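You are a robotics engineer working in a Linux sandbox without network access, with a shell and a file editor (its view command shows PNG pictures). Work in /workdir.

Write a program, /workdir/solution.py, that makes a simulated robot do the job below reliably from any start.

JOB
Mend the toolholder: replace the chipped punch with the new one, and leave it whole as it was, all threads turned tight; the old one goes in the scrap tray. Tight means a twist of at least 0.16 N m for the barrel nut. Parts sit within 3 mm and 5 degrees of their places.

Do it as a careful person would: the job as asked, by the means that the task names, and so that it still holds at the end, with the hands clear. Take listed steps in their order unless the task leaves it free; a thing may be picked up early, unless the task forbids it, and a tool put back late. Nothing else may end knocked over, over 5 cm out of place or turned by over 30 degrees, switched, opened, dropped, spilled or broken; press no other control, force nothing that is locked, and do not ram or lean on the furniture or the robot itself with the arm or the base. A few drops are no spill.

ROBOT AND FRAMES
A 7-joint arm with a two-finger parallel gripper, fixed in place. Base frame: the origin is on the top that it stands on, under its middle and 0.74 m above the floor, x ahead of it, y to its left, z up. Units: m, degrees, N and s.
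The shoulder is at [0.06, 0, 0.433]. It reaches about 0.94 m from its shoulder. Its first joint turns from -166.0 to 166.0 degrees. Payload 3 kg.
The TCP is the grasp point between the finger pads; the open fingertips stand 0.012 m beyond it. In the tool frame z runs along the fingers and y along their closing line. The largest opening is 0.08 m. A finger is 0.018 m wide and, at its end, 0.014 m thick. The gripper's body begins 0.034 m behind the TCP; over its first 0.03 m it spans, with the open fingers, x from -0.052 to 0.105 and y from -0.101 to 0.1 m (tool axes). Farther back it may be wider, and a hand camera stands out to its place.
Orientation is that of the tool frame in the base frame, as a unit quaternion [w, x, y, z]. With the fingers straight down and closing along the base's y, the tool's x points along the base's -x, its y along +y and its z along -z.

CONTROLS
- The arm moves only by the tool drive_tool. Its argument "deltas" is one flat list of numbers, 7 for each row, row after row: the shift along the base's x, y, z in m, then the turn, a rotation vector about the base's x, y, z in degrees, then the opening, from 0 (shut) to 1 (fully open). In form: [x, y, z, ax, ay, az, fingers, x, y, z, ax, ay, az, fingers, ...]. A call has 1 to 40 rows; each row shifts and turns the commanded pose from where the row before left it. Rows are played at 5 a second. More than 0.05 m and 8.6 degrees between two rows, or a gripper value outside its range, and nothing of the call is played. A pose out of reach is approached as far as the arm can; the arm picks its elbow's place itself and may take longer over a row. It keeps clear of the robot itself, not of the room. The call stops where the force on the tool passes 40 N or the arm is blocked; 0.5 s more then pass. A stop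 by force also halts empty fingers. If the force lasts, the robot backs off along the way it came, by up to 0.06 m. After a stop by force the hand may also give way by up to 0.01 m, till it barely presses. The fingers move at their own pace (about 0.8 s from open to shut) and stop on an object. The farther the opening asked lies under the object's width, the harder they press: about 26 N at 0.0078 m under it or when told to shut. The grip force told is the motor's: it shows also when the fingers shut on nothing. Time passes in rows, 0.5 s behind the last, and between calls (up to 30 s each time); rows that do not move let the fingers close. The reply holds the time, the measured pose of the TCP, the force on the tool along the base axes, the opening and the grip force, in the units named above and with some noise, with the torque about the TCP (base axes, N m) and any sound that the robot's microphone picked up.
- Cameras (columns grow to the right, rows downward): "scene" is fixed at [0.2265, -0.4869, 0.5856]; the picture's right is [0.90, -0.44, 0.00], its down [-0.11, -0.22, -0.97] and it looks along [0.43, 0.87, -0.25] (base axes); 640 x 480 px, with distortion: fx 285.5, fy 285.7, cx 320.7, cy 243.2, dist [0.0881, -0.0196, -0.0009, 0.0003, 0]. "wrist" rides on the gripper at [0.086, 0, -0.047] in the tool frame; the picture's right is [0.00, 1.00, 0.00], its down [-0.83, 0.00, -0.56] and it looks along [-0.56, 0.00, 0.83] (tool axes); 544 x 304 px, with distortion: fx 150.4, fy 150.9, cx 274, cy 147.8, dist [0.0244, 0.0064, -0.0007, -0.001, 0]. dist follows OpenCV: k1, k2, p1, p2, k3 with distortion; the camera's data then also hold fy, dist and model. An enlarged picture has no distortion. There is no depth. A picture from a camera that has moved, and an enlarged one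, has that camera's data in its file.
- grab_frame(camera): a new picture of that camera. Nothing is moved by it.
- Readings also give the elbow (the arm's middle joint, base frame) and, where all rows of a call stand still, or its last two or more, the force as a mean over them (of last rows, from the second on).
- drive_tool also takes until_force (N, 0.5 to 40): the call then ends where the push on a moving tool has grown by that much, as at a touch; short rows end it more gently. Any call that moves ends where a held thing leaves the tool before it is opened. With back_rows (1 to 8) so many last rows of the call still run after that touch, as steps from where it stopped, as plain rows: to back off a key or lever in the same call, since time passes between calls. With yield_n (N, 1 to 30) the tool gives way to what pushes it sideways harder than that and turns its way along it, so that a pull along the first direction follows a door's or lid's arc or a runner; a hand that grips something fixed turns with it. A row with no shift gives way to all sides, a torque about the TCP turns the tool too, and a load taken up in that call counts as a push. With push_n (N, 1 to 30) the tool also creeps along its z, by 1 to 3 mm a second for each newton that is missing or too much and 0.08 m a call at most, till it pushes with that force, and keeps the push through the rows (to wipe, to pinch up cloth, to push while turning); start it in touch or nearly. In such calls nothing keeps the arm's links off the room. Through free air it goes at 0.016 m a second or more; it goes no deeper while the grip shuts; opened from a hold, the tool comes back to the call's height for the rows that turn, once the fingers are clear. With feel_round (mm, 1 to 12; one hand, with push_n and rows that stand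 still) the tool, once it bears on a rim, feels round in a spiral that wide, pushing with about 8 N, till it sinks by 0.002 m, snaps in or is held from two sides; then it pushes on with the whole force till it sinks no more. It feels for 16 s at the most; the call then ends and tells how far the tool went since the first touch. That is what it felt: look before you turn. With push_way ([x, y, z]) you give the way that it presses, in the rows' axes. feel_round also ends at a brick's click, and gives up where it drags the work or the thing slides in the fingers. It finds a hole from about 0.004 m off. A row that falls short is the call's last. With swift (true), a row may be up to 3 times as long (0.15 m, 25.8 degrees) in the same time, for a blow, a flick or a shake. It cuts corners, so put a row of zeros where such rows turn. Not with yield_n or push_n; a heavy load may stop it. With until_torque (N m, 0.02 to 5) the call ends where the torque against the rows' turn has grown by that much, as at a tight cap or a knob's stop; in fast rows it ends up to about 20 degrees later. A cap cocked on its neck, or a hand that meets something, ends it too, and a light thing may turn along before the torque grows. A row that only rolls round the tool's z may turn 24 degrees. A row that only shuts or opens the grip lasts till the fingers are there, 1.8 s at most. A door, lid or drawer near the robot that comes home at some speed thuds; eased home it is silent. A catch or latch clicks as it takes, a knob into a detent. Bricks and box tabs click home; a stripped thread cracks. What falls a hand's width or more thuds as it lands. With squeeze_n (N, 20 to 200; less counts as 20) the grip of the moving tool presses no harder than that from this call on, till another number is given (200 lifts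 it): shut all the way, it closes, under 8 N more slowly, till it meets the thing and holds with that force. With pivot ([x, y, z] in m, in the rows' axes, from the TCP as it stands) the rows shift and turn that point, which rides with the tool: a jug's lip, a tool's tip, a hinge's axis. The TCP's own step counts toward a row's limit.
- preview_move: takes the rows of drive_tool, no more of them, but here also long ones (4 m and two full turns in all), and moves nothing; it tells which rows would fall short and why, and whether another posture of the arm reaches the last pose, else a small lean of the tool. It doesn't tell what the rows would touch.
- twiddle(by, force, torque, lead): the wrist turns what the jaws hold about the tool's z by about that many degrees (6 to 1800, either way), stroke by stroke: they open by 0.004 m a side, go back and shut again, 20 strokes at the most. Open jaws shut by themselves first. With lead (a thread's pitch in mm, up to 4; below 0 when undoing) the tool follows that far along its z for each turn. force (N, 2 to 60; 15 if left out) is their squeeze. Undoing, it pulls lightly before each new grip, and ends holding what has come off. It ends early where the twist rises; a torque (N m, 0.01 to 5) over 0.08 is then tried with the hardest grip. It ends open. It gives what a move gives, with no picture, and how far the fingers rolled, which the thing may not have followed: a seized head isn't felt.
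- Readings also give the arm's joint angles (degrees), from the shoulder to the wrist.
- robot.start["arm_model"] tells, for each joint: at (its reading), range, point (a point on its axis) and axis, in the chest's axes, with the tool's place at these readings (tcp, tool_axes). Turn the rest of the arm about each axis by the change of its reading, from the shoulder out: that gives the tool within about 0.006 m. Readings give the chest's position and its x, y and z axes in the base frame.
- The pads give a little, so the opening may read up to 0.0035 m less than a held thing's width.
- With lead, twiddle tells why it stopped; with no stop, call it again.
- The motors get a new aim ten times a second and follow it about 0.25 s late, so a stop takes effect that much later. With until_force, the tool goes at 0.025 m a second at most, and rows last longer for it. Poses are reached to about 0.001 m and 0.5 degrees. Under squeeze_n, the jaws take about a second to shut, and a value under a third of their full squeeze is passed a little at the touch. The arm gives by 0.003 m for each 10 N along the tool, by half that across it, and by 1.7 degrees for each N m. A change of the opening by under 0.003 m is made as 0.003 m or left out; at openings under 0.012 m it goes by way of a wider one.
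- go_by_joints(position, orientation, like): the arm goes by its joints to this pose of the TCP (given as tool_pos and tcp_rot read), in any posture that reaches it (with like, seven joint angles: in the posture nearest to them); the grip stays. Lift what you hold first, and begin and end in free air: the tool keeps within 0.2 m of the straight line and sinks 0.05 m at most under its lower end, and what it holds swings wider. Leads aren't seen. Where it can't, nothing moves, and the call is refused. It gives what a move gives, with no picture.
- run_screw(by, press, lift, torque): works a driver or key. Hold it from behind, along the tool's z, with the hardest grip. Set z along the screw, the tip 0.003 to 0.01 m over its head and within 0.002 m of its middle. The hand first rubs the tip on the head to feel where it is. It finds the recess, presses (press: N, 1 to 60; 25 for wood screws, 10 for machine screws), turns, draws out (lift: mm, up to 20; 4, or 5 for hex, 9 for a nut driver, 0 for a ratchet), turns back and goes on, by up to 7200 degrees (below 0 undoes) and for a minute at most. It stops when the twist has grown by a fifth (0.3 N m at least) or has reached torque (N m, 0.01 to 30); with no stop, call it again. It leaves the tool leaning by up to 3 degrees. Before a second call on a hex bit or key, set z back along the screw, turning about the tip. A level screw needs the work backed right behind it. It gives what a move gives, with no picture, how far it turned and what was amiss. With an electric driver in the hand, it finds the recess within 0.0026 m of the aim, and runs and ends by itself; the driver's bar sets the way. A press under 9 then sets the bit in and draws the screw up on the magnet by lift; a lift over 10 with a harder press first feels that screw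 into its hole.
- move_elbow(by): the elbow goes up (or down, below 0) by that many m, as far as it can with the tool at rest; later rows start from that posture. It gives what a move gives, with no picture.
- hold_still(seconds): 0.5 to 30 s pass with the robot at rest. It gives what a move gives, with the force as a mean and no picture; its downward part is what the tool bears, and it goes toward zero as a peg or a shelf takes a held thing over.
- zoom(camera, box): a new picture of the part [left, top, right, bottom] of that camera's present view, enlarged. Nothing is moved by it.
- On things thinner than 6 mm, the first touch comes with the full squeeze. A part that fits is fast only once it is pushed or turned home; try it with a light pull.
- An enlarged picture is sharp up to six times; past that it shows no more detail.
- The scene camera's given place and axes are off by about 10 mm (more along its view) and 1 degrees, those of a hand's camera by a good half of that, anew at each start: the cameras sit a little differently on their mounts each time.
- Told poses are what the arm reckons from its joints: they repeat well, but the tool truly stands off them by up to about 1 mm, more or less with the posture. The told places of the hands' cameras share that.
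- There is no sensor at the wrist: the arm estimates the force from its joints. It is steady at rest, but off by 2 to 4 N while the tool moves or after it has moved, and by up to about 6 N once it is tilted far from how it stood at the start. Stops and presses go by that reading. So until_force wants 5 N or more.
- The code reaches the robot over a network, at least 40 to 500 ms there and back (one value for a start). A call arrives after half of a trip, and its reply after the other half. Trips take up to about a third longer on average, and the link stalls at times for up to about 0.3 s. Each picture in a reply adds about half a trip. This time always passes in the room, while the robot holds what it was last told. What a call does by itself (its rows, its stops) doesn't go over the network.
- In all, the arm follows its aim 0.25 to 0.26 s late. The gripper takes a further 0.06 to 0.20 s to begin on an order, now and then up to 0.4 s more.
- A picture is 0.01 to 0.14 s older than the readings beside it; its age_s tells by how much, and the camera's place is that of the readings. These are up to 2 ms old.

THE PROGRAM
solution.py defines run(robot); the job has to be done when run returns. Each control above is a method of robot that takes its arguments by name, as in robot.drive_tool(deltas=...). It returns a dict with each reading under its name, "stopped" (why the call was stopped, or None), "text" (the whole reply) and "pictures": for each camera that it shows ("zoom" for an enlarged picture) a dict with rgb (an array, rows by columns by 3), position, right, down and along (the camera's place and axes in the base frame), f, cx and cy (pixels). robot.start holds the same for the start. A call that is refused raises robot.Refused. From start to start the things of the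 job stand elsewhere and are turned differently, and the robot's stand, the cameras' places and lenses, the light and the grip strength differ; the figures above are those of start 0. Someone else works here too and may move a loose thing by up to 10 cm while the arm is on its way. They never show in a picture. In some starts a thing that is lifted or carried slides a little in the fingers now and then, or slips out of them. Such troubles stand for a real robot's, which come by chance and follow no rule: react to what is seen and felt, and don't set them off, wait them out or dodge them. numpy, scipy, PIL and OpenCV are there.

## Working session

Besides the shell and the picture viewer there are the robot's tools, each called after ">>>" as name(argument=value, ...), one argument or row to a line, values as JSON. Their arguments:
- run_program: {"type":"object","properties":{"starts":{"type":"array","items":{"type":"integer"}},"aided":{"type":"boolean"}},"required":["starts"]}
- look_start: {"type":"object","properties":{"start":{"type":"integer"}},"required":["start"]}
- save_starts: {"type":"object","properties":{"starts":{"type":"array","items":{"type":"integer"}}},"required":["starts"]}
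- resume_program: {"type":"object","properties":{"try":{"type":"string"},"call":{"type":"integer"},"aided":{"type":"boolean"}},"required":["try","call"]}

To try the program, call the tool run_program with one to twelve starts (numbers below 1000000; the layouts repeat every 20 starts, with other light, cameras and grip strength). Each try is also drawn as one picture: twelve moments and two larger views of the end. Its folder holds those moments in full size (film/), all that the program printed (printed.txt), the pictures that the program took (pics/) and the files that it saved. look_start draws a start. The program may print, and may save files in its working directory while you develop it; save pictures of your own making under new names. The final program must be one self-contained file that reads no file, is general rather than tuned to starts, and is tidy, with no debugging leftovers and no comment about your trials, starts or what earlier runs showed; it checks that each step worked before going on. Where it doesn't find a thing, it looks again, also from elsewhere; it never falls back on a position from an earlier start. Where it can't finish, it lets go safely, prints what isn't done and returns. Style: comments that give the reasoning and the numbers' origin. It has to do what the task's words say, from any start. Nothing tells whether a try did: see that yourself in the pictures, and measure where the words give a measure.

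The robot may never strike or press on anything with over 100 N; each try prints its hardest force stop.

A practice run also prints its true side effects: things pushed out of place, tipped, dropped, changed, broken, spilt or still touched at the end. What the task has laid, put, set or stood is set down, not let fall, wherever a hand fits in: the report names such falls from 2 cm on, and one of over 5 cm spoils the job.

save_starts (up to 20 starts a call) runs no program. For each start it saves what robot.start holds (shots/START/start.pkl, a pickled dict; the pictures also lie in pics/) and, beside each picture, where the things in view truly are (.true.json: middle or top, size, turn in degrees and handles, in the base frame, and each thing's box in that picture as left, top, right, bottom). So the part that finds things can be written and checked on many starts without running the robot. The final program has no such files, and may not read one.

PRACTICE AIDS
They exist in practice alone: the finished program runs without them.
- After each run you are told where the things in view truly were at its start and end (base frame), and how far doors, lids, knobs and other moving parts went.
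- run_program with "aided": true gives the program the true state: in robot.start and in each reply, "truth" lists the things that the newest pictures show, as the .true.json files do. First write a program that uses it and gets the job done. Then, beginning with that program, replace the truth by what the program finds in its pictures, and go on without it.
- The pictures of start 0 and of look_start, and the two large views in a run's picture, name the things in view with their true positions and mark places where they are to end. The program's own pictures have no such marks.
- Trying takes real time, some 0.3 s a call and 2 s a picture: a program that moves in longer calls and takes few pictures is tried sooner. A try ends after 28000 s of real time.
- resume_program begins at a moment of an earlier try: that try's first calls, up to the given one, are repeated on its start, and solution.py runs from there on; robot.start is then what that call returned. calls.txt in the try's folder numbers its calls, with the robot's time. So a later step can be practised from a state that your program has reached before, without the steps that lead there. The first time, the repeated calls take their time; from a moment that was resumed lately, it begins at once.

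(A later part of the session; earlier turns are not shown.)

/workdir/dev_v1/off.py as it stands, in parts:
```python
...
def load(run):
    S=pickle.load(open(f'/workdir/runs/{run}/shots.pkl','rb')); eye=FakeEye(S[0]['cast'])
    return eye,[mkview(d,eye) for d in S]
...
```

```bash
cd /workdir; sed -n 1,330p dev/d_job.py
```

```text
# ---------------------------------------------------------------- the job

SURE = 0.38  # likeness: a part in its place gives 0.5 and more, a wrong place about 0.2
CARRY = PUNCH_TIP + 0.014  # whatever is carried stays above this
TILTS = (-22, 48)  # how far the hand can tilt close above the bench
TIGHT = 0.16
PATIENCE = 14  # mishaps that are put right before the job is given up


class Job:
    def __init__(self, robot):
        self.hand = Hand(robot)
        self.eye = Eye(robot, self.hand)
        self.room = self.hand.room
        self.parts = toolholder_parts()
        self.nut, self.nose, self.spring, self.collar, self.old, self.new = self.parts
        self.rings = self.parts[:4]
        self.holder, self.parking, self.work_poses = None, {}, []
        self.held = None  # the part in the fingers,
        self.held_foot, self.lean = None, 0.0  # its foot in tool axes, the tilt that holds it upright
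        self.opening = FULL_GAP  # of the fingers before they last shut
        self.scrapped, self.twist = False, None

    # ------------------------------------------------------------ finding the work

    def survey(self):
        """Finds mat, leaflet, tray, holder and new punch from above the leaflet's height."""
        hand, eye = self.hand, self.eye
        hand.move(at_height(hand.p, 0.42), opening=FULL_GAP)
        az, around = hand.kinematics.azimuth(hand.p), []
        for turn in (-55, 45, 145):
            hand.move(yaw=az + turn)
            around.append(keep("pan", eye.look()))
        grid = ground_grid(hand.p, 0.7, 0.005)
        mat = largest_patch(ndimage.binary_opening(share_of_views(around, grid, is_mat) > 0.5, iterations=3))
        if not mat.any():
            raise Trouble("no work mat in sight")
        focus, tray = grid[mat].mean(0), find_tray(around, grid[mat].mean(0), 0.5)
        focus = focus if tray is None else (focus + at_height(tray, 0)) / 2
        az, self.wide, self.near = hand.kinematics.azimuth(focus), [], []
        for turns, back in (((70, 15, -40), 0.1), ((-10, 45, 110), 0.03), ((95, 55, 0), 0.18)):
            for turn in turns:
                hand.travel(at_height(focus, 0.35) - back * heading(az + turn), az + turn, 0, 0.35)
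                self.wide.append(keep("wide", eye.look()))
                self.near.append(keep("near", eye.look_at(ground_grid(focus, 0.13, 0.13).reshape(-1, 3))))
            if (self.holder is not None or self.holder_found(focus)) and self.map_bench(self.holder) and self.new_punch_found():
                return
        raise Trouble("holder, tray or new punch not found")

    def map_bench(self, middle):
        """Leaflet, tray and mat as the survey's views show them. False if one is missing."""
        leaflet, tray = find_leaflet(self.wide, middle), find_tray(self.wide, middle, 0.4)
        if leaflet is None or tray is None:
            return False
        self.leaflet = leaflet
        sheet = np.array([(x, 0.134 * up, 0.265 * up) for x in np.linspace(-0.21, 0.21, 29) for up in np.linspace(0, 1, 21)])
        self.room.things["leaflet"] = at_height(leaflet, 0) + sheet @ frame(UP, leaflet[2]).T
        self.mark_tray(tray)
        self.grid = ground_grid(middle, 0.55, 0.005)
        self.mat = largest_patch(ndimage.binary_opening(share_of_views(self.wide, self.grid, is_mat) > 0.5, iterations=2))
        self.off_mat = ndimage.distance_transform_edt(~self.mat) * 0.005
        # Whatever is beside the mat and is not bare bench counts as 0.1 m high.
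        strange = ndimage.binary_opening(share_of_views(self.wide, self.grid, is_bare) < 0.3, iterations=2)
        strange &= ~behind_leaflet(leaflet, self.grid, 0.03) & (np.linalg.norm(self.grid - at_height(tray, 0), axis=2) > 0.11)
        strange &= ~ndimage.binary_dilation(hull(self.mat))
        rim = (strange & ~ndimage.binary_erosion(strange) & (self.off_mat < 0.2))
        self.room.things["beyond"] = np.vstack([self.grid[rim][::3] + z * UP for z in (0.02, 0.06, 0.1)])
        return True

    def holder_found(self, focus):
        """Finds the holder, looks at it closely and calibrates the camera on it."""
        hand, eye = self.hand, self.eye
        if not self.map_bench(focus):
            return False
        allowed = (self.off_mat < 0.06) & ~behind_leaflet(self.leaflet, self.grid, 0.03)
        for guess in holder_candidates(self.near, self.grid, allowed)[:2]:
            place, views = at_height(guess, 0), []
            self.facing = hand.kinematics.azimuth(place) + 45
            for turn, height in ((0, 0.20), (-75, 0.14), (0, 0.14), (75, 0.14)):
                hand.travel(place + height * UP, self.facing + turn, 0, height)
                views.append(keep("cal", eye.look_at(rod_points(place, UP, 0.04, 0.1))))
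            holder, eye.mount = calibrate(views, guess)
            matches = [edge_match(v, WHOLE_HOLDER, *flat(holder)[:2], 0.7)[0] for v in views]
            note("holder", holder, eye.mount, matches)
            if min(matches) > 0.3:
                eye.doubt, self.holder = 0.002, at_height(holder, 0)
                self.room.things["plate"] = np.vstack([box_points(holder, 0.104, 0.058, [0.009])] + [
                    rod_points(self.holder + side * 0.038 * heading(holder[2]) + 0.016 * UP, UP, 0.007, 0) for side in (-1, 1)])
                self.room.things["boss"] = rod_points(self.holder, UP, 0.021, 0.039)
                for part in self.parts[:5]:
                    self.mark(part, self.holder + part.seat * UP)
                return True
            eye.mount = np.zeros(6)
        return False

    def new_punch_found(self):
        grid = ground_grid(self.holder, 0.35, 0.003, BLOCK_FLOOR)
        allowed = ~behind_leaflet(self.leaflet, grid, 0.02) & (np.linalg.norm(grid - self.holder, axis=2) > 0.05)
        for foot in standing_candidates(self.wide + self.near, self.new, grid, allowed)[:1]:
            self.mark(self.new, foot)
            self.mark_block(self.wide + self.near)
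            return True
        return False

    def mark_tray(self, tray):
        self.tray = tray
        self.room.things["tray"] = box_points(tray, 0.14, 0.085, [0.008, 0.018, 0.028], hollow=True)
        note("tray", tray)

    def mark_block(self, views):
        block = block_of(views, self.new.foot)
        self.room.things["block"] = np.vstack([box_points(block, 0.11, 0.056, [0.01], hollow=True), box_points(block, 0.11, 0.056, [0.02])])
        note("block", block)

    def mark(self, part, foot, axis=UP):
        part.foot, part.axis = foot, axis
        self.room.things[part.name] = part.outline(foot, axis)

    def in_holder(self, part):
        return part is not self.held and np.hypot(*(part.foot - self.holder)[:2]) < 0.012 and part.foot[2] > 0.025

    def seated(self, part):
        return np.array_equal(part.foot, self.holder + part.seat * UP) and part.axis is UP

    def in_tray(self, part):
        ends = part.foot + np.outer([0, part.shape.height], part.axis) - at_height(self.tray, 0)
        return bool(np.all(np.abs(ends @ frame(UP, self.tray[2])) < [0.07, 0.0425, 0.028]))

    def stack(self):
        """Names of what stands on the holder's axis: the fingers are meant to be near these."""
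        return ["boss"] + [part.name for part in self.parts if self.in_holder(part)]

    def choose_parking(self, part):
        """A spot on the bare mat, near the holder but clear of the hand's work there."""
        hand = self.hand
        spots = self.grid[::2, ::2][ndimage.binary_erosion(self.mat, iterations=8)[::2, ::2]]
        cost = np.linalg.norm(spots - self.holder, axis=1)
        for thing in (self.tray, self.new.foot):
            cost += 2 * np.maximum(0.2 - np.linalg.norm(spots - at_height(thing, 0), axis=1), 0)
        for spot in spots[np.argsort(cost)]:
            alone = Room(hand.kinematics)
            alone.things[part.name] = part.outline(spot, UP)
            if (all(np.linalg.norm(spot - other) > 0.065 for other in self.parking.values())
                    and np.linalg.norm(self.room.points([part.name]) - spot, axis=1).min() > 0.04
                    and min(alone.clearance(p, R, FULL_GAP / 2) for p, R in self.work_poses) > 0.0135):
                p = spot + part.grip * UP
                best = hand.best_attitude(lambda *_: [p], part.tilts, part.opening, [part.name], range(0, 360, 20))
                if best is not None and best[0] > 0.0135:
                    self.parking[part] = spot
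                    self.work_poses.append((p, attitude(*best[1:])))
                    note("parking", part.name, spot, best)
                    return
        raise Trouble("no room on the mat for the " + part.name)

    def plan_parking(self):
        """The last part off is the first on again, so each only has to keep out of the hand's
        way for those that come off after it."""
        for part in (self.old, self.collar, self.spring, self.nose, self.nut):
            p = part.foot + part.grip * UP
            self.work_poses.append((p, attitude(*self.plan(part, lambda *_: [p], part.tilts, self.stack()))))
            if part is not self.old:
                self.choose_parking(part)

    # ------------------------------------------------------------ looking for parts

    def sight(self, part):
        """Looks closely where a loose part is thought to be, and measures its place."""
        axes = frame(part.axis)
        view = keep(part.name + " at", self.eye.look_at(part.outline(part.foot, part.axis), 0.008))
        spots = ground_grid(part.foot, 0.008, 0.5 * MM, part.foot[2]).reshape(-1, 3)
        guess = spots[np.argmax(edge_match(view, part.shape, spots, axes, 2.0))]
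        foot = fit_edges([(view, part.shape, lambda x: (x, axes, None))], guess, [2 * MM, 2 * MM, 0.5 * MM])
        like = likeness(view, part, foot, part.axis)
        note("sight", part.name, foot, "moved", (foot - part.foot) * 1000, "like %.2f" % like)
        if like < SURE:
            raise Trouble("the %s is not where it was" % part.name)
        self.mark(part, at_height(foot, part.foot[2]), part.axis)

    def close_views(self, part, foot, axis, border, sectors):
        """Enlarged pictures of a part from above the punch's height, one from each sector of yaws
        (from the arm's azimuth) that has room for the hand."""
        p = at_height(foot + part.shape.height / 2 * axis, PUNCH_TIP + 0.03)
        az = int(self.hand.kinematics.azimuth(p))
        for low, high in sectors:
            best = self.hand.best_attitude(lambda *_: [p], [0, -20], part.opening, yaws=range(az + low, az + high, 10))
            if best is not None:
                self.carry(p, *best[1:], part.opening)
                yield keep(part.name + " close", self.eye.look_at(part.outline(foot, axis), border))

    def seen_in_holder(self, part):
        """Looks, if need be from several sides, whether the part is on the holder's axis, and how high."""
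        seat = self.holder + part.seat * UP
        for view in self.close_views(part, seat, UP, 0.008, [(-90, 180), (-50, 20), (80, 150)]):
            guesses = [seat + z * MM * UP for z in (0, -2, 2, 4, 6, 9, 13, 17)]
            foot = best_fit(view, part.shape, upright, guesses, [MM / 2, MM / 2, MM], seat)
            note("fitted", part.name, (foot - seat) * 1000, "like %.2f" % likeness(view, part, foot, UP))
            if likeness(view, part, foot, UP) > SURE:
                self.mark(part, seat if np.linalg.norm(foot - seat) < 2.5 * MM else foot)
                return True
        return False

    def overview(self, middle, half):
        """Pictures of a square of the bench from three sides."""
        hand, views = self.hand, []
        az = hand.kinematics.azimuth(middle)
        for turn in (110, 45, -20):
            p = at_height(middle, 0.16 + half) - 0.04 * heading(az + turn)
            # This high up, the hand points down with ease only to 0.62 m from the shoulder.
            p -= max(np.hypot(*(p - hand.kinematics.shoulder)[:2]) - 0.62, 0) * heading(az)
            hand.travel(p, az + turn, 0, p[2], None if self.held else FULL_GAP)
            views.append(keep("overview", self.eye.look_at(ground_grid(middle, half, half).reshape(-1, 3))))
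        return views

    def plausible(self, part, foot, axis):
        """Whether the part can be there: not sunk into bench or holder, nor where its picture on
        the leaflet might be taken for it."""
        middle, low = foot + part.shape.height / 2 * axis, foot[2] + part.lowest(axis)
        floor = part.seat if np.hypot(*(middle - self.holder)[:2]) < 0.015 else 0.0
        return low > floor - 0.005 and not behind_leaflet(self.leaflet, middle, 0.8 * middle[2])

    def examine(self, part, foot, axis):
        """Measures a likely place of the part from two sides. Returns (foot, axis, likeness)."""
        views = list(itertools.islice(self.close_views(part, foot, axis, 0.012, [(-50, 20), (80, 150), (20, 80), (150, 190)]), 2))
        # Spring and collar are alike at both ends; the others may be taken the wrong way round.
        ends = [(foot, axis), (foot + part.shape.height * axis, -axis)]
        guesses = [max(ends, key=lambda pose: pose[1][2])] if part.shape.bore else ends
        guesses += [(at_height(foot, -part.lowest(axis)), axis) for foot, axis in guesses if foot[2] + part.lowest(axis) < 0.008]
        fits = [fit_pose(views, part, *guess, reaches) for guess in guesses for reaches in ((16, 10, 6, 4, 3, 2), (8, 5, 3, 2)) if views]
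        fit = max((fit for fit in fits if self.plausible(part, *fit[:2])), key=lambda fit: fit[2], default=(foot, axis, 0.0))
        note("examined", part.name, *fit)
        return fit

    def mark_found(self, part, foot, axis, views):
        """Notes a measured pose; one that is nearly that of resting on the mat or in the block is taken for it."""
        if part is self.new and axis[2] > 0.98 and abs(foot[2] - BLOCK_FLOOR) < 3 * MM:
            self.mark(part, at_height(foot, BLOCK_FLOOR))
            self.mark_block(views)
        elif foot[2] + part.lowest(axis) < 2.5 * MM:
            axis = UP if axis[2] > 0.99 else axis
            self.mark(part, at_height(foot, -part.lowest(axis)), axis)
        else:
            self.mark(part, foot, axis)

    def search(self, part):
        """Finds a part that fell or was moved: in the holder, near its last place, or anywhere."""
        self.room.things.pop(part.name, None)
        if np.hypot(*(part.foot - self.holder)[:2]) < 0.05 and self.seen_in_holder(part):
            return
        for middle, half in ((part.foot, 0.11), (part.foot, 0.2), (self.holder, 0.28)):
            views = self.overview(middle, half)
            grid = ground_grid(middle, 1.2 * half, 0.003)
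            allowed = ~behind_leaflet(self.leaflet, grid)
            for other in self.parts:
                if other is not part and not self.in_holder(other):
                    allowed &= np.linalg.norm(grid - at_height(other.foot + other.shape.height / 2 * other.axis, 0), axis=2) > 0.012
            note("SEARCH", part.name, middle, half)
            candidates = fallen_candidates(views, part, grid[allowed], self.holder)
            fits = []
            for foot, axis in [pose for pose in candidates if self.plausible(part, *pose)][:4]:
                fits.append(self.examine(part, foot, axis))
                if fits[-1][2] > SURE + 0.15:
                    break
            foot, axis, like = max(fits, key=lambda fit: fit[2], default=(None, None, 0.0))
            if like > SURE:
                return self.mark_found(part, foot, axis, views)
        raise Trouble("the %s is not to be seen" % part.name)

    # ------------------------------------------------------------ taking up

    def plan(self, part, places, tilts, skip=(), yaws=range(0, 360, 10)):
        """Yaw and tilt of the hand for handling the part at these places of the TCP."""
        best = self.hand.best_attitude(places, tilts, part.opening, skip, yaws)
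        if best is None:
            raise Trouble("no room for the hand at the " + part.name)
        note("plan", part.name, best)
        return best[1:]

    def held_axis(self, lean=None):
        """The held part's axis in tool axes."""
        return attitude(0, self.lean if lean is None else lean)[2]

    def carry(self, p, yaw, tilt, opening=None):
        """Travels so high that fingertips and held part pass over the punch's tip."""
        below = 0.016
        if self.held:
            points, tilts = self.held.outline(self.held_foot, self.held_axis()), (0, tilt, self.hand.tilt)
            below = max(below, *(-(points @ attitude(0, t)[2]).min() for t in np.linspace(min(tilts), max(tilts), 7)))
        self.hand.travel(p, yaw, tilt, CARRY + below, opening)

    def grip_options(self, part):
        """Ways to grip the part as it lies, the best first: opening, distance from its foot,
        tilts and yaws. The pads close level, so across the axis of a part that lies."""
        any_yaw, openings = range(0, 360, 10), (part.opening, part.width + 0.008)
        along, across = ([bearing(part.axis) + turn + end + skew for end in (0, 180) for skew in (0, -10, 10, -20, 20)] for turn in (0, 90))
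        if self.in_holder(part) and part.axis[2] > 0.9:
            # What hangs askew on the holder is squared by the pads.
            return itertools.product([part.opening + part.grip * np.hypot(*part.axis[:2])], [part.grip], [part.tilts],
                                     [across] * bool(part.axis[2] < 0.998) + [any_yaw])
        if part.axis[2] > 0.95:
            return itertools.product(openings, [part.grip], [part.tilts, [20, 0, -15]], [any_yaw])
        grips = [part.shape.height - part.grip if part.axis[2] < -0.7 else part.grip]
        grips += [0.035, 0.02] if part not in self.rings else [part.shape.height / 2] * (part is not self.nose)
        return itertools.product(openings, grips, [TILTS[::-1], [35, -12], [20, 0]], [any_yaw if part.axis[2] < -0.95 else along])

    def grip(self, part):
        """Goes down round the part and shuts the fingers on it."""
        hand, on_holder = self.hand, self.in_holder(part)
        options, top = self.grip_options(part), max(part.outline(part.foot, part.axis)[:, 2].max(), PUNCH_TIP * on_holder)
        if on_holder and part.axis[2] > 0.9:
            self.mark(part, at_height(self.holder, part.foot[2]))

        def place(tilt):
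            p = part.foot + along * part.axis
            return at_height(p, max(p[2], part.foot[2] + part.lowest(part.axis) + fingertip_depth(tilt) + 1.5 * MM))

        def places(yaw, tilt):
            # A fallen part is taken with a tilt that lets the hand turn it towards upright.
            helps = abs(lean_of(part.axis, yaw, tilt)) < abs(lean_of(part.axis, yaw, 0)) + 1
            return [place(tilt)] if helps or part.axis[2] > 0.95 else []

        for self.opening, along, tilts, yaws in options:
            best = hand.best_attitude(places, tilts, self.opening, self.stack() if on_holder else [part.name], yaws)
            if best is not None:
                break
        else:
            raise Trouble("no room for the hand at the " + part.name)
        _, yaw, tilt = best
        note("plan grip", part.name, best, self.opening, along)
```

```bash
cd /workdir; sed -n 331,660p dev/d_job.py; cat dev/rec.py
```

```text
        self.carry(at_height(place(tilt), top + 0.032), yaw, tilt, self.opening)
        if not on_holder:
            self.sight(part)
        hand.move(at_height(place(tilt), top + 0.018))
        if not hand.move(place(tilt), step=0.005, until_force=10) and hand.p[2] > place(tilt)[2] + 2 * MM:
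            note("blocked", hand.stopped, hand.stopped[40:], hand.p - place(tilt), hand.force)
            raise Trouble("the fingers do not get round the " + part.name)
        hand.fingers(0.0, free=False)
        note("gripped", part.name, hand.gap, hand.reply["grip_force"], (hand.p - place(tilt)) * 1000)
        if np.min(np.abs(hand.gap + MM - part.widths)) > 3 * MM:
            raise Trouble("the %s is not between the fingers" % part.name)
        # The pads square the part to their closing line.
        self.held, self.lean = part, lean_of(part.axis, yaw, tilt)
        self.held_foot = (part.foot + along * part.axis - hand.p) @ hand.R - along * self.held_axis()
        self.room.things.pop(part.name, None)

    def fetch(self, part):
        """Grips a part and draws it straight up, off the holder or off its place."""
        hand, on_holder = self.hand, self.in_holder(part)
        self.grip(part)
        if on_holder and part is self.nut and part.foot[2] < part.seat + THREAD_RISE + 2.5 * MM:
            self.unscrew()
        rise = CARRY - self.foot_height() if on_holder and part in self.rings else 0.03
        if not hand.move(hand.goal + rise * UP, step=0.01, free=False):
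            self.held = None
            raise Trouble("the %s does not come free" % part.name)
        self.check_hold()

    def check_hold(self):
        """Measures anew how the part sits in the fingers, since it may slide."""
        hand, part = self.hand, self.held
        if hand.gap < 4 * MM:
            raise Trouble("the %s slipped out of the fingers" % part.name)

        def place(x):
            return hand.p + hand.R @ x[:3], frame(hand.R @ self.held_axis(x[3]), hand.yaw + 90), None

        guess = np.r_[self.held_foot, self.lean]
        view = keep(part.name + " held", self.eye.look_at(part.outline(place(guess)[0], place(guess)[1][:, 2]), 0.007))
        ray = unit(self.held_foot + 0.7 * part.shape.height * self.held_axis() - self.eye.seat_p)
        across = np.cross(ray, [0, 1, 0])
        guesses = [guess + np.r_[(d * ray + a * across) * MM, 0] for d in (0, -2, 2, 5, 8) for a in (0, -1.5, 1.5, -3, 3)]
        x = best_fit(view, part.shape, place, guesses, [MM, MM, MM, 0.5], guess)
        like = likeness(view, part, place(x)[0], place(x)[1][:, 2])
        note("held", part.name, "foot", x[:3] * 1000, "lean", x[3], "change", (x - guess) * [1000, 1000, 1000, 1], "like %.2f" % like, "gap", hand.gap)
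        if like > SURE:
            self.held_foot, self.lean = x[:3], float(x[3])

    def foot_height(self):
        return (self.hand.p + self.hand.R @ self.held_foot)[2]

    # ------------------------------------------------------------ putting down

    def resting(self, spot, yaw, tilt):
        """Place of the TCP at which the held part, its middle over the spot, just bears at its height."""
        R, part = attitude(yaw, tilt), self.held
        axis = R @ self.held_axis()
        return spot - at_height(part.shape.height / 2 * axis, part.lowest(axis)) - R @ self.held_foot

    def hover(self, spot, gap, slants, skip=(), yaws=range(0, 360, 10)):
        """Brings the held part, slanted by one of these angles, `gap` above a spot and measures it
        there once more. Returns the place of the TCP that would put it down."""
        hand, part = self.hand, self.held

        def places(yaw, tilt):
            p = self.resting(spot, yaw, tilt)
            return [p] if p[2] - fingertip_depth(tilt) > spot[2] - MM else []

        for _ in range(4):
            yaw, tilt = self.plan(part, places, [self.lean + slant for slant in slants], skip, yaws)
            slant = tilt - self.lean
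            self.carry(self.resting(spot, yaw, tilt) + gap * UP, yaw, tilt)
            self.check_hold()
            p = self.resting(spot, yaw, self.lean + slant)
            if abs(self.lean + slant - tilt) < 5 and np.linalg.norm(p + gap * UP - hand.goal) < 0.006:
                hand.move(p + gap * UP, yaw, self.lean + slant)
                return p
        raise Trouble("the %s keeps sliding in the fingers" % part.name)

    def lower_to_touch(self, p, force=8):
        """Lowers the TCP to about p, where the held part should bear. True if it does so there.
        The pads hold about 15 N along the part, and the force reading errs by up to 4 N."""
        hand = self.hand
        if hand.move(p + 0.003 * UP, step=0.004, until_force=force, free=False):
            hand.move(p - 0.005 * UP, step=MM, until_force=5, free=False)
        note("touch", self.held.name, (hand.p - p) * 1000, hand.stopped, hand.force)
        return hand.p[2] < p[2] + 2.5 * MM

    def let_go(self, spot, clear):
        """Opens, and lifts the fingertips above the height `clear`. The part is then expected at
        the spot: upright if it was nearly so, else on its side."""
        hand, part = self.hand, self.held
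        axis = hand.R @ self.held_axis()
        hand.fingers(part.opening, free=False)
        self.held = None
        if axis[2] > 0.85:
            self.mark(part, spot)
        else:
            axis = unit(at_height(axis, 0))
            self.mark(part, spot - at_height(part.shape.height / 2 * axis, part.lowest(axis)), axis)
        hand.move(at_height(hand.goal, max(clear + 0.032, hand.goal[2])), step=0.02)

    def laying_slants(self):
        """Slants that bring the held punch nearly level, head down, with a tilt that the hand can take."""
        return [side * slant for slant in (78, 72, 84, 66, 60) for side in (-1, 1) if -32 < self.lean + side * slant < TILTS[1] + 2]

    def park(self):
        """Stands the held part on the mat; if the hand cannot tilt that far, a ring is turned as
        far as can be and a punch is laid down."""
        hand, part = self.hand, self.held
        if part not in self.parking:
            self.choose_parking(part)
        spot, slants = self.parking[part], [np.clip(self.lean, *TILTS) - self.lean]
        if part not in self.rings:
            slants = [0] * (abs(self.lean) < 50) + self.laying_slants()
        # From above the tray's height the way down is felt, in case something was put there.
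        if not self.lower_to_touch(self.hover(spot, 0.032, slants)):
            hand.move(hand.goal + 0.02 * UP, free=False)
            self.mat &= np.linalg.norm(self.grid - self.parking.pop(part), axis=2) > 0.05
            raise Trouble("something is in the way on the mat")
        self.let_go(spot, part.shape.height)
        self.sight(part)

    def scrap(self):
        """Lays the chipped punch in the tray, looking first whether that still stands as it did."""
        hand, eye = self.hand, self.eye
        for _ in range(3):
            floor = at_height(self.tray, 0.004)
            yaws = [self.tray[2] + end + skew for end in (0, 180) for skew in (0, -12, 12, -24, 24)]
            p = self.hover(floor, 0.06, self.laying_slants(), yaws=yaws)
            tray = find_tray([keep("tray", eye.look())], self.tray, 0.22)
            stays = tray is not None and np.hypot(*(tray - self.tray)[:2]) + MM * abs(wrap(2 * (tray - self.tray)[2])) / 2 < 0.012
            if not stays:
                tray = find_tray(self.overview(floor, 0.2), self.tray, 0.3)
            if tray is not None:
                self.mark_tray(tray)
            if stays and hand.move(p + 0.03 * UP) and self.lower_to_touch(p):
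                self.let_go(floor, 0.08)
                view = keep("chipped punch scrapped", eye.look_at(self.old.outline(self.old.foot, self.old.axis), 0.015))
                foot, axis, like = fit_pose([view], self.old, self.old.foot, self.old.axis, (14, 9, 6, 4, 3, 2))
                note("scrapped", foot, axis, like)
                self.mark(self.old, foot, axis)
                if like > SURE and self.in_tray(self.old):
                    return
                break
        raise Trouble("the chipped punch is not seen to lie in the tray")

    def put_on(self, seat):
        """Lowers the held part into the holder until its foot bears at this height."""
        hand, part = self.hand, self.held
        entry = self.collar.seat if part is self.new else PUNCH_TIP
        for shift in [(0, 0), (0, 0), (1, 0), (-1, 0), (0, 1), (0, -1)]:
            p = self.hover(self.holder + np.r_[1.2 * MM * np.array(shift), seat], entry - seat + 0.01, [0], self.stack())
            if self.lower_to_touch(p):
                return
            # A chamfer pushes the hand aside, towards the fit: it is pressed on from there.
            if any(self.lower_to_touch(at_height(hand.p, p[2]), 6) for _ in range(2 * (part is self.new))):
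                return
            hand.move(hand.goal + (entry + 0.01 - self.foot_height()) * UP, step=0.008, free=False)
        raise Trouble("the %s does not go on" % part.name)

    def fit(self):
        """Puts the held part in its place in the holder and looks whether it is there."""
        part = self.held
        # A ring goes over the punch only if it stood square and the palm keeps clear of the tip.
        if part in self.rings and (part.foot[2] != 0 or part.axis is not UP or abs(self.lean - part.tilts[0]) > 5):
            raise Trouble("the %s has to be gripped anew" % part.name)
        self.put_on(part.seat + THREAD_RISE * (part is self.nut))
        if part is self.nut:
            self.tighten()
        self.let_go(self.holder + part.seat * UP, PUNCH_TIP)
        if not (self.seen_in_holder(part) and self.seated(part)):
            raise Trouble("the %s is not in its place" % part.name)

    # ------------------------------------------------------------ the thread

    def turn_nut(self, yaw, opening=0.0, step=22.6, **options):
        """Turns the hand about the nut's axis; while it grips, it follows the thread. Returns how far."""
        hand = self.hand
        first, z = hand.yaw, hand.goal[2]

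        def place(y):
            return at_height(self.holder - attitude(y) @ self.held_foot, z + PITCH * (y - first) / 360 * (not opening))

        yaws = np.linspace(first, yaw, int(abs(yaw - first) / step) + 2)[1:]
        if not hand.play([(place(y), y, 0.0, opening) for y in yaws], free=bool(opening), **options):
            hand.goal = place(hand.yaw)
        return abs(hand.yaw - first)

    def regrip_nut(self, yaw, **options):
        hand = self.hand
        self.held_foot = at_height((0, 0), self.held_foot[2])
        hand.fingers(self.nut.width + 0.011, free=False)
        self.turn_nut(yaw, hand.opening)
        hand.fingers(0.0, free=False, **options)
        if abs(hand.gap - self.nut.width) > 3 * MM:
            self.held = None
            raise Trouble("the nut is not between the fingers")

    def unscrew(self):
        """Half turns to the left; once the thread should be run out, a light pull tells."""
        hand, turned = self.hand, (self.nut.foot[2] - self.nut.seat) / PITCH * 360
        self.twist = None
        for _ in range(14):
            self.regrip_nut(self.facing - 90)
            turned += self.turn_nut(self.facing + 90)
            note("unscrew", turned, hand.moment[2], hand.force, hand.stopped)
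            if turned > THREAD_TURN + 90:
                p = hand.goal
                if hand.move(p + 0.006 * UP, step=0.002, until_force=8, free=False):
                    return
                hand.move(p, free=False)
        self.held = None
        raise Trouble("the barrel nut does not come off")

    def tighten(self):
        """Half turns to the right till the twist stands clearly above TIGHT. With a squeeze of
        30 N the pads slip at about twice that, which keeps the thread from harm."""
        hand, turned = self.hand, 0.0
        while turned < 1.7 * THREAD_TURN:
            if hand.yaw < self.facing - 50 or hand.opening:
                self.regrip_nut(self.facing + 90, squeeze_n=30)
            near_end = turned > THREAD_TURN - 200
            turned += self.turn_nut(self.facing - (70 if near_end else 90), step=12 if near_end else 22.6, until_torque=0.3)
            note("tighten", turned, hand.moment[2], hand.force, hand.stopped)
            if near_end and (hand.stopped or turned > THREAD_TURN):
                # After a stop the wrist takes about 12 degrees to wind up again. The reading errs
                # by 0.1 N m, but steadily at rest, so its drop as the fingers open is the twist.
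                turned += self.turn_nut(hand.yaw - 36, step=3)
                loaded = hand.moment[2]
                hand.fingers(self.nut.width + 0.011, free=False, squeeze_n=200)
                note("twist", loaded, hand.moment[2], loaded - hand.moment[2])
                if loaded - hand.moment[2] > TIGHT + 0.06:
                    self.twist = loaded - hand.moment[2]
                    return
        self.held = None
        raise Trouble("the barrel nut does not come tight")

    # ------------------------------------------------------------ the whole

    def still_to_do(self):
        """The steps that are left, as (part, how to put it), judged from where the parts are."""
        steps = []
        self.scrapped = self.scrapped or self.in_tray(self.old)
        if not self.scrapped:
            steps = [(ring, self.park) for ring in self.rings
                     if ring not in self.parking or np.linalg.norm(ring.foot - self.parking[ring]) > 0.02]
            steps.append((self.old, self.scrap))
        return steps + [(part, self.fit) for part in [self.new] + self.rings[::-1]
                        if not self.scrapped or not self.seated(part) or part is self.nut and self.twist is None]

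    def still_held(self):
        """Whether a part is in the fingers. One that has slipped out is expected under the hand."""
        hand = self.hand
        if self.held and (hand.gap < 4 * MM or "left the tool" in (hand.stopped or "")):
            self.held.foot, self.held = hand.p + hand.R @ self.held_foot, None
        return self.held is not None

    def recover(self, part):
        """After a mishap: sets down what is held or finds what is lost, and looks whether what
        is uppermost in the holder still stands."""
        hand = self.hand
        if self.still_held():
            self.park()
        else:
            hand.fingers(max(self.opening, hand.opening), free=False, squeeze_n=200)
            self.search(part)
        for uppermost in [other for other in self.parts if self.in_holder(other)][:1]:
            if uppermost is not part:
                self.search(uppermost)

    def mend(self):
        self.survey()
        self.plan_parking()
        troubled, mishaps = None, 0
        while troubled or self.still_to_do():
            try:
                if troubled:
                    self.recover(troubled)
                else:
                    troubled, put = self.still_to_do()[0]
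                    self.fetch(troubled)
                    put()
                troubled = None
            except (Trouble, self.hand.robot.Refused) as trouble:
                note("TROUBLE", trouble)
                mishaps += 1
                if mishaps > PATIENCE:
                    raise

    def retire(self):
        """Sets down what may still be held, and takes the hand up and away."""
        hand = self.hand
        with contextlib.suppress(Trouble):
            if self.still_held():
                self.park()
        if self.still_held():
            hand.move(at_height(hand.goal, 0.01), step=0.004, until_force=8, free=False)
        hand.fingers(max(hand.opening, min(hand.gap + 0.016, FULL_GAP)), free=False)
        hand.move(at_height(hand.goal, max(hand.goal[2], 0.25)))


def run(robot):
    job = Job(robot)
    try:
        job.mend()
        print("Done: punch replaced, barrel nut tightened with about %.2f N m." % job.twist)
    except Exception as trouble:
        note("GIVEN UP", trouble)
        steps = job.still_to_do() if job.parking else []
        print("Not done (%s). Left to do: %s." % (trouble, ", ".join(
            "%s the %s" % (put.__name__, part.name) for part, put in steps) or "everything"))
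    with contextlib.suppress(Trouble, robot.Refused):
        job.retire()


# ---- dev recording
import pickle, sys, traceback
np.set_printoptions(precision=4, suppress=True, linewidth=250, legacy='1.25')
DROP=0; MAXDROP=6; TUMBLE=0.5; SEED=0
SHOTS=[]; TRUTH={}; LOGF=open('log.txt','w'); STATE=dict(t=0,n=0)
def log(*a): print(*a,file=LOGF,flush=True)
def note(*a):
    if a[0]=='GIVEN UP': log(traceback.format_exc())
    if a[0] in('TROUBLE','UNWIND','preview refuses'): print(STATE['n'],a[0],str(a[1])[:70])
    log('%3d %5.1f'%(STATE['n'],STATE['t']),*[('%.4g'%x if isinstance(x,float) else x[:50] if isinstance(x,str) else np.array(x) if isinstance(x,list) and x and isinstance(x[0],float) else x) for x in a])
class Spy:
    def __init__(s,r): s._r=r; s.start=r.start; s.Refused=r.Refused; s.upd(r.start); 'wrist' in r.start['pictures'] or s.start['pictures'].update(s.grab_frame(camera='wrist')['pictures'])
    def upd(s,r):
        STATE['t']=r.get('clock',STATE['t'])
        if r.get('sound'): note('SOUND',r['sound'])
        if r.get('stopped') and 'changed by as much' not in r['stopped'] and 'torque grew' not in r['stopped']: log('      STOP',STATE['n'],r['stopped'],r.get('finger_gap'),r.get('tool_pos'))
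        for t in r.get('truth') or []:
            o=TRUTH.get(t['name'])
            if o and 'centre' in t and t['name'] in('scrap tray','punch block','leaflet') and np.linalg.norm(np.subtract(o['centre'],t['centre']))>0.002: log('      MOVED',STATE['n'],t['name'],o['centre'],o['yaw'],t['centre'],t['yaw'])
            TRUTH[t['name']]=t
    def drop(s,f,k):
        job=JOBS[0]; rows=np.reshape(k['deltas'],(-1,7)).copy(); h=job.hand
        if 'rng' not in STATE: STATE['rng']=np.random.default_rng(int(s.start['pictures']['wrist']['rgb'].sum())+SEED); STATE['drops']=0
        rng=STATE['rng']
        if not job.held or len(k)>1 or len(rows)<4 or rows[:,6].max()>0 or np.abs(rows[:,:3]).sum()<0.025 or STATE['drops']>=MAXDROP: return
        if rng.random()>DROP*(1 if job.held in job.rings else 2): return
        STATE['drops']+=1
        cut=int(rng.integers(2,min(len(rows),32))); rows=rows[:cut+1]; end=h.p+rows[:,:3].sum(0)
        if end[2]>0.13 and np.hypot(*(end-job.holder)[:2])>0.04 and rng.random()<TUMBLE:
            R=h.R
            for r in rows: R=Rotation.from_rotvec(r[3:6],degrees=True).as_matrix()@R
            side=1 if R[2,0]>0.3 else rng.choice([-1,1]); extra=np.zeros((int(rng.integers(3,7)),7)); extra[:,3:6]=-side*7*R[:,1]*np.sign(np.cross(R[:,1],R[:,0])[2] or 1)
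            rows=np.vstack([rows,extra])
        rows[-1,6]=(h.gap+0.014)/0.08
        r=f(deltas=[float(v) for v in rows.ravel()]); STATE['n']+=1
        r=dict(f(deltas=[0.0]*7)); r['stopped']='FORCED: the held thing left the tool'; s.upd(r); return r
    def __getattr__(s,n):
        f=getattr(s._r,n)
        def g(**k):
            STATE['n']+=1
            if DROP and n=='drive_tool':
                r=s.drop(f,k)
                if r: return r
            r=f(**k); s.upd(r); return r
        return g
def raw(v):
    d={k:x for k,x in v.__dict__.items() if k not in('eye','tone','ink','fields')}; d['rgb']=np.round(d['rgb']*v.eye.cast).astype(np.uint8); d['cast']=v.eye.cast; d['mount']=v.eye.mount.copy(); return d
def keep(tag,v):
    SHOTS.append(dict(raw(v),tag=tag,truth=dict(TRUTH),call=STATE['n']))
    for n,t in TRUTH.items():
        if tag.startswith(n): log('          truth',n,t['centre'],'tilt',t.get('tilt'),'yaw',t['yaw'])
    return v
def dump(): pickle.dump(SHOTS,open('shots.pkl','wb'))
_run=run; JOBS=[]; _init=Job.__init__
def _i(s,r): _init(s,r); JOBS.append(s)
Job.__init__=_i
def run(robot):
    robot=Spy(robot)
    try: _run(robot)
    finally:
        try: keep('last',JOBS[0].eye.look())
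        except Exception: pass
        dump()
```

```bash
cd /workdir; cat dev/off.py dev/offjob.py /tmp/srch.py /tmp/v4.py /tmp/ed.py; ls runs
```

```text
import pickle, glob, sys, time
from PIL import Image, ImageDraw
exec(open('/workdir/dev/a_core.py').read()); exec(open('/workdir/dev/b_vision.py').read()); exec(open('/workdir/dev/b2_fit.py').read()); exec(open('/workdir/dev/c_things.py').read())
np.set_printoptions(precision=4, suppress=True, linewidth=200)
class FakeEye:
    def __init__(s,cast): s.cast=cast; s.mount=np.zeros(6); s.doubt=0.008
def mkview(d,eye):
    pic=dict(position=d['told_p'],right=d['told_R'][:,0],down=d['told_R'][:,1],along=d['told_R'][:,2],f=d['focal'][0],fy=d['focal'][1],cx=d['centre'][0],cy=d['centre'][1],dist=d['dist'],rgb=d['rgb'])
    if not hasattr(eye,'seat_p'): eye.seat_p=(d['told_p']-d['tool_p'])@d['tool_R']; eye.seat_R=d['tool_R'].T@d['told_R']
    v=View(pic,eye,(d['tool_p'],d['tool_R'],d['gap'])); v.tag=d.get('tag'); v.truth=d.get('truth'); v.saved_mount=d.get('mount'); return v
def load(run):
    S=pickle.load(open(f'/workdir/runs/{run}/shots.pkl','rb')); eye=FakeEye(S[0]['cast'])
    return eye,[mkview(d,eye) for d in S]
def img(v,scale=1):
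    im=Image.fromarray(v.rgb.clip(0,255).astype(np.uint8)); im=im.resize((int(im.width*scale),int(im.height*scale)),Image.BICUBIC)
    ImageDraw.Draw(im).text((3,3),str(v.tag),fill=(255,255,0)); return im
def dots(im,uv,scale=1,col=(0,255,0),r=0):
    d=ImageDraw.Draw(im)
    for u,w in (np.reshape(uv,(-1,2))+0.5)*scale-0.5: d.ellipse([u-r,w-r,u+r,w+r],fill=col) if r else d.point((round(u),round(w)),fill=col)
def sheet(ims,cols,out='/tmp/a.png'):
    w=max(i.width for i in ims); h=max(i.height for i in ims); W=Image.new('RGB',(w*cols,h*(-(-len(ims)//cols))))
    for k,i in enumerate(ims): W.paste(i,(k%cols*w,k//cols*h))
    W.save(out)
def overlay(v,shape,origin,axes=None,scale=2,im=None,col=(0,255,0),px=4,screen=None):
    axes=np.eye(3) if axes is None else axes
    im=im or img(v,scale); l,n=visible_edges(v,shape,origin,axes,px); dots(im,v.project(origin+l@axes.T),scale,col,0.6 if scale>1.5 else 0); return im
def plate(l,w,c): 
    a,b=l/2,w/2; return [(a,b-c),(a-c,b),(c-a,b),(-a,b-c),(-a,c-b),(c-a,-b),(a-c,-b),(a,c-b)]
import json
def load_survey(n):
    d=pickle.load(open(f'/workdir/runs/008_start{n}/survey.pkl','rb')); eye=FakeEye(d['cast'])
    return eye,{k:[mkview(x,eye) for x in d[k]] for k in ('pan','close','zoom')}
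def truth0(n):
    T={}
    for f in glob.glob(f'/workdir/shots/{n%20}/pics/*.true.json'):
        for t in json.load(open(f))['things']: T[t['name']]=t
    return T
def note(*a): print(*a)
def keep(t,v): return v
exec(open('/workdir/dev/off.py').read()); exec(open('/workdir/dev/d_job.py').read())
class FR:
    def __init__(s,n): s.start=pickle.load(open(f'/workdir/shots/{n%20}/start.pkl','rb'))
def offjob(run,n):
    eye,V=load(run); job=Job(FR(n)); job.wide=[v for v in V if v.tag=='wide']; job.near=[v for v in V if v.tag=='near']
    cal=[v for v in V if v.tag=='cal'][-4:]
    T=truth0(n); g=np.r_[T['barrel nut']['centre'][:2],T['barrel nut']['yaw']]
    holder,eye.mount=calibrate(cal,g); eye.doubt=0.002
    job.holder=at_height(holder,0); job.facing=job.hand.kinematics.azimuth(job.holder)+45
    job.room.things["plate"] = np.vstack([box_points(holder, 0.104, 0.058, [0.009])] + [rod_points(job.holder + side * 0.038 * heading(holder[2]) + 0.016 * UP, UP, 0.007, 0) for side in (-1, 1)])
    job.room.things["boss"] = rod_points(job.holder, UP, 0.021, 0.039)
    for p in job.parts[:5]: job.mark(p,job.holder+p.seat*UP)
    job.map_bench(job.holder); job.new_punch_found()
    return job,eye,V
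def plot(job,extra={},out='/tmp/a.png',S=900):
    im=Image.new('RGB',(S*3//4,S*3//4),'white'); d=ImageDraw.Draw(im); c=job.holder
    def px(p): p=np.atleast_2d(p); return np.column_stack([im.width/2+(p[:,0]-c[0])*S,im.height/2-(p[:,1]-c[1])*S])
    for u,v in px(job.grid[job.mat]): d.point((u,v),fill=(150,190,255))
    cols=['red','green','blue','orange','purple','brown','black','magenta','teal','gray','olive','navy','maroon','lime']
    for i,(k,v) in enumerate({**job.room.things,**extra}.items()):
        for u,w in px(v): d.ellipse([u-1,w-1,u+1,w+1],fill=cols[i%14])
        d.text((3,3+11*i),k,fill=cols[i%14])
    im.save(out); return im
exec(open('/workdir/dev/offjob.py').read())
import sys
def note(*a): pass
run=sys.argv[1]; n=int(run.split('start')[1]); job,eye,V=offjob(run,n)
P={p.name:p for p in job.parts}
ov=[v for v in V if v.tag=='overview'][:3]; part=P[sys.argv[2]]
t=time.time(); mid=np.array(eval(sys.argv[3])); grid=ground_grid(mid,0.132,0.003)
def note(*a): print(*a)
c=fallen_candidates(ov,part,grid[~behind_leaflet(job.leaflet,grid)],job.holder); print([job.plausible(part,*x) for x in c],time.time()-t)
exec(open('/workdir/dev/off.py').read())
import sys
S=pickle.load(open(f'/workdir/runs/{sys.argv[1]}/shots.pkl','rb')); eye=FakeEye(S[0]['cast']); lo,hi=int(sys.argv[3]),int(sys.argv[4])
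ims=[]
for d in S:
    if lo<=d['call']<=hi:
        v=mkview(d,eye); v.tag='%d %s'%(d['call'],v.tag); ims.append(img(v))
sheet(ims[:12],int(sys.argv[2]))
class Ed:
    def __init__(s,p): s.p='/workdir/dev/'+p; s.s=open(s.p).read()
    def sub(s,a,b):
        assert s.s.count(a)==1,(s.s.count(a),a); s.s=s.s.replace(a,b); return s
    def between(s,a,b,new):
        assert s.s.count(a)==1,(s.s.count(a),a); i=s.s.index(a); j=s.s.index(b,i); s.s=s.s[:i]+new+s.s[j:]; return s
    def save(s): open(s.p,'w').write(s.s)
002_start1
003_start1
003_start19
004_start19
005_start19
006_start0
007_start2
008_start0
008_start1
008_start10
008_start12
008_start13
008_start14
008_start2
008_start5
008_start7
008_start9
009_start2
010_start2
011_start2
012_start2
013_start2
014_start2
015_start2
016_start10
016_start5
017_start5
018_start5
019_start0
019_start1
019_start10
019_start11
019_start2
019_start3
019_start4
019_start5
019_start6
019_start7
019_start8
019_start9
020_start12
020_start13
020_start14
020_start15
020_start16
020_start17
020_start18
020_start19
020_start24
020_start26
020_start28
020_start29
021_start14
022_start19
023_start14
024_start19
025_start0
025_start10
025_start14
025_start15
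025_start16
025_start19
025_start26
025_start28
025_start29
025_start4
025_start6
025_start8
```

```bash
cd /workdir; cat > /tmp/ls_ov.py <<'E'
import pickle,glob,sys
for f in sorted(glob.glob('/workdir/runs/%s*/shots.pkl'%sys.argv[1])):
    S=pickle.load(open(f,'rb'))
    ov=[(d['call']) for d in S if d['tag']=='overview']
    if ov: print(f.split('/')[-2],ov)
E
python3 /tmp/ls_ov.py 02; grep -h "SEARCH\|examined" runs/025_start*/log.txt | head -50; python3 /tmp/v4.py 025_start14 2 0 1 2>/dev/null; echo
```

```text
025_start14 [146, 149, 152, 261, 264, 267, 287, 290, 293]
025_start15 [176, 179, 182]
025_start16 [89, 92, 95, 238, 241, 244]
025_start26 [79, 82, 85, 106, 109, 112, 133, 136, 139, 152, 155, 158, 179, 182, 185, 206, 209, 212, 225, 228, 231, 252, 255, 258, 279, 282, 285, 298, 301, 304, 325, 328, 331, 352, 355, 358, 371, 374, 377, 395, 398, 401, 422, 425, 428, 449, 452, 455, 477, 480, 483, 498, 501, 504, 525, 528, 531, 552, 555, 558, 580, 583, 586, 589, 592, 595, 610, 613, 616, 620, 623, 626, 629, 632, 635, 644, 647, 650, 654, 657, 660, 663, 666, 669, 678, 681, 684, 694, 697, 700, 703, 706, 709, 724, 727, 730, 734, 737, 740, 743, 746, 749, 758, 761, 764, 768, 771, 774, 777, 780, 783, 792, 795, 798, 802, 805, 808, 811, 814, 817, 826, 829, 832, 836, 839, 842, 845, 848, 851, 860, 863, 866]
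025_start28 [254, 257, 260]
025_start4 [199, 202, 205, 223, 226, 229]
025_start8 [189, 192, 195]
158 264.6 examined chipped punch [0.2881 0.722  0.0084] [-0.2025 -0.9123  0.3558] 0.1716
164 271.6 examined chipped punch [0.35   0.6191 0.0058] [-0.5363 -0.38    0.7537] 0.3051
170 278.5 examined chipped punch [0.3532 0.6173 0.0076] [-0.9962  0.0837 -0.0241] 0.5964
273 433.7 examined stripper nose [0.0923 0.531  0.0002] [-0.0006 -0.0069  1.    ] 0.7696
299 468.5 examined stripper nose [ 0.0934  0.531  -0.    ] [-0.0018 -0.0045  1.    ] 0.7774
188 343.5 examined punch collar [ 0.2152  0.5151 -0.0002] [0.0003 0.0017 1.    ] 0.7976
101 158.4 examined stripper nose [0.1651 0.4891 0.0002] [-0.001  -0.0125  0.9999] 0.6585
250 412.9 examined barrel nut [ 0.1064  0.6686 -0.    ] [-0.0008 -0.0059  1.    ] 0.7678
 91 159.1 examined barrel nut [0.1637 0.6972 0.0501] [ 0.6027 -0.6746 -0.4261] 0.3489
 97 166.4 examined barrel nut [0.3061 0.6571 0.0342] [ 0.7839 -0.552  -0.2844] 0.1344
103 176.0 examined barrel nut [0.1622 0.6999 0.0487] [ 0.5439 -0.6887 -0.4795] 0.2617
118 223.8 examined barrel nut [0.2935 0.5468 0.0928] [ 0.3141  0.4128 -0.855 ] 0.2014
124 230.9 examined barrel nut [0.2998 0.6637 0.0262] [ 0.8491 -0.5004 -0.1691] 0.2702
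130 238.6 examined barrel nut [0.2643 0.5355 0.0419] [0.4345 0.1626 0.8859] 0.1409
164 336.8 examined barrel nut [0.1637 0.6974 0.0507] [ 0.5969 -0.6759 -0.4324] 0.3311
170 344.1 examined barrel nut [0.3002 0.6561 0.0396] [ 0.8648 -0.3507 -0.3593] 0.1883
176 354.0 examined barrel nut [0.1623 0.7007 0.0473] [ 0.5421 -0.7138 -0.4434] 0.2591
191 401.8 examined barrel nut [0.2939 0.5472 0.0936] [ 0.3135  0.4349 -0.8442] 0.2901
197 408.9 examined barrel nut [0.2998 0.6633 0.0277] [ 0.8554 -0.4853 -0.1812] 0.2744
203 417.2 examined barrel nut [0.2938 0.547  0.0899] [ 0.4959  0.3002 -0.8148] 0.1433
237 515.6 examined barrel nut [0.1638 0.697  0.0511] [ 0.6027 -0.672  -0.4304] 0.313
243 522.9 examined barrel nut [0.3055 0.6564 0.0429] [ 0.7745 -0.4223 -0.471 ] 0.1903
249 529.8 examined barrel nut [0.3011 0.6636 0.0249] [ 0.8391 -0.5281 -0.1308] 0.2268
264 577.6 examined barrel nut [0.2993 0.6626 0.0288] [ 0.8652 -0.4614 -0.1964] 0.2411
270 584.9 examined barrel nut [0.2915 0.5484 0.0936] [ 0.196   0.488  -0.8506] 0.1864
276 593.6 examined barrel nut [0.3204 0.5639 0.043 ] [-0.4639 -0.2845  0.8389] 0.1511
310 690.1 examined barrel nut [0.2979 0.6601 0.0401] [ 0.7914 -0.4852 -0.372 ] 0.2181
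316 699.7 examined barrel nut [0.1638 0.6968 0.0516] [ 0.6018 -0.6703 -0.4342] 0.3346
322 707.0 examined barrel nut [0.3012 0.6629 0.0259] [ 0.8608 -0.4918 -0.1309] 0.2348
337 755.0 examined barrel nut [0.2931 0.548  0.0938] [ 0.2609  0.4947 -0.8289] 0.2451
343 762.3 examined barrel nut [0.2999 0.6642 0.025 ] [ 0.8529 -0.498  -0.1566] 0.2644
349 770.6 examined barrel nut [0.3232 0.5625 0.0433] [-0.5119 -0.2693  0.8158] 0.1359
383 869.2 examined barrel nut [0.1635 0.6979 0.0505] [ 0.5943 -0.6808 -0.4282] 0.3845
407 898.6 examined stripper nose [0.3418 0.6646 0.0158] [-0.7802  0.5155  0.3544] 0.06605
413 905.5 examined stripper nose [0.3302 0.686  0.0163] [ 0.7016 -0.6803 -0.2119] 0.04173
419 912.4 examined stripper nose [0.3211 0.6502 0.0468] [ 0.8628 -0.2902 -0.414 ] 0.05032
434 933.9 examined stripper nose [0.3555 0.6956 0.0187] [ 0.0527  0.5969 -0.8006] 0.1005
440 940.8 examined stripper nose [0.3415 0.6675 0.0134] [-0.8575  0.499   0.1251] 0.1307
446 947.7 examined stripper nose [0.3614 0.6938 0.0114] [-0.861   0.5085  0.0141] 0.1119
461 971.4 examined stripper nose [0.3558 0.696  0.0192] [ 0.0475  0.5891 -0.8067] 0.1072
467 978.3 examined stripper nose [0.3537 0.6983 0.0029] [-0.0672  0.0224  0.9975] 0.1412
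473 985.2 examined stripper nose [0.3611 0.692  0.0134] [-0.8361  0.5486  0.0022] 0.06568
486 1030.6 examined barrel nut [0.266  0.7951 0.0433] [ 0.6041 -0.6669 -0.4362] 0.5311
510 1060.7 examined stripper nose [0.3409 0.6658 0.0186] [-0.7768  0.4421  0.4484] 0.07119
516 1067.6 examined stripper nose [0.343  0.6666 0.0388] [-0.8611  0.5076 -0.0274] 0.05402
522 1074.5 examined stripper nose [0.3282 0.6791 0.0335] [ 0.7656 -0.6128 -0.1959] 0.0805
537 1096.1 examined stripper nose [0.3564 0.7075 0.0058] [-0.1765 -0.4567  0.8719] 0.0969
543 1103.0 examined stripper nose [0.3229 0.6769 0.0164] [ 0.8571 -0.5082 -0.0843] 0.134
549 1110.0 examined stripper nose [0.3534 0.6979 0.0026] [-0.0602  0.0448  0.9972] 0.1398
564 1133.5 examined stripper nose [0.3552 0.6958 0.019 ] [ 0.0542  0.5915 -0.8045] 0.1039
```

```bash
cd /workdir; cat > /tmp/tt.py <<'E'
import pickle,sys
S=pickle.load(open('/workdir/runs/025_start14/shots.pkl','rb'))
for d in S:
    if d['call']==146: print(d['truth'])
S=pickle.load(open('/workdir/runs/025_start4/shots.pkl','rb'))
for d in S:
    if d['call']==199: print(d['truth']['stripper spring'])
E
python3 /tmp/tt.py; cat runs/025_start4/log.txt | sed -n '/SEARCH/,+25p' | head -70; python3 /tmp/v4.py 025_start14 2 146 152
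```

```text
{'new punch': {'name': 'new punch', 'centre': [0.23, 0.665, 0.05], 'size': [0.018, 0.018, 0.08], 'yaw': 64.0, 'tilt': 0, 'foot_top_z': [0.01, 0.09]}, 'stripper nose': {'name': 'stripper nose', 'centre': [0.09, 0.533, 0.011], 'size': [0.028, 0.028, 0.021], 'yaw': 114.0, 'tilt': 0, 'foot_top_z': [0.0, 0.021]}, 'barrel nut': {'name': 'barrel nut', 'centre': [0.0, 0.472, 0.029], 'size': [0.042, 0.042, 0.057], 'yaw': -164.0, 'tilt': 0, 'foot_top_z': [0.0, 0.057]}, 'chipped punch': {'name': 'chipped punch', 'centre': [0.314, 0.621, 0.007], 'size': [0.018, 0.018, 0.08], 'yaw': 85.0, 'tilt': 93, 'foot_top_z': [-0.006, 0.021]}, 'unit scrap': {'name': 'unit scrap', 'top': [0.417, 0.685, 0.004], 'size': [0.134, 0.079], 'yaw': 41.0}, 'punch plate': {'name': 'punch plate', 'centre': [-0.127, 0.255, 0.011], 'size': [0.148, 0.044, 0.022], 'yaw': 45.0, 'tilt': 0, 'foot_top_z': [0.0, 0.022]}, 'leaflet': {'name': 'leaflet', 'centre': [-0.021, 0.682, 0.133], 'size': [0.42, 0.193, 0.265], 'yaw': 45.0, 'tilt': 0, 'foot_top_z': [0.0, 0.265]}, 'screw shank': {'name': 'screw shank', 'centre': [-0.226, 0.29, 0.024], 'size': [0.036, 0.036, 0.048], 'yaw': 45.0, 'tilt': 0, 'foot_top_z': [0.0, 0.048]}, 'guide bush': {'name': 'guide bush', 'centre': [-0.067, 0.194, 0.012], 'size': [0.03, 0.03, 0.023], 'yaw': 45.0, 'tilt': 0, 'foot_top_z': [0.0, 0.023]}, 'scrap tray': {'name': 'scrap tray', 'centre': [0.417, 0.685, 0.014], 'size': [0.14, 0.085, 0.028], 'yaw': 41.0, 'tilt': 0, 'foot_top_z': [0.0, 0.028]}, 'punch block': {'name': 'punch block', 'centre': [0.24, 0.687, 0.011], 'size': [0.11, 0.056, 0.022], 'yaw': 64.0, 'tilt': 0, 'foot_top_z': [0.0, 0.022]}, 'punch collar': {'name': 'punch collar', 'centre': [0.229, 0.462, 0.007], 'size': [0.03, 0.03, 0.014], 'yaw': 25.0, 'tilt': 0, 'foot_top_z':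 [0.0, 0.014]}, 'stripper spring': {'name': 'stripper spring', 'centre': [0.149, 0.482, 0.012], 'size': [0.026, 0.026, 0.024], 'yaw': 45.0, 'tilt': 0, 'foot_top_z': [0.0, 0.024]}}
{'name': 'stripper spring', 'centre': [0.036, 0.495, 0.013], 'size': [0.026, 0.026, 0.024], 'yaw': -21.0, 'tilt': 90, 'foot_top_z': [-0.005, 0.031]}
```

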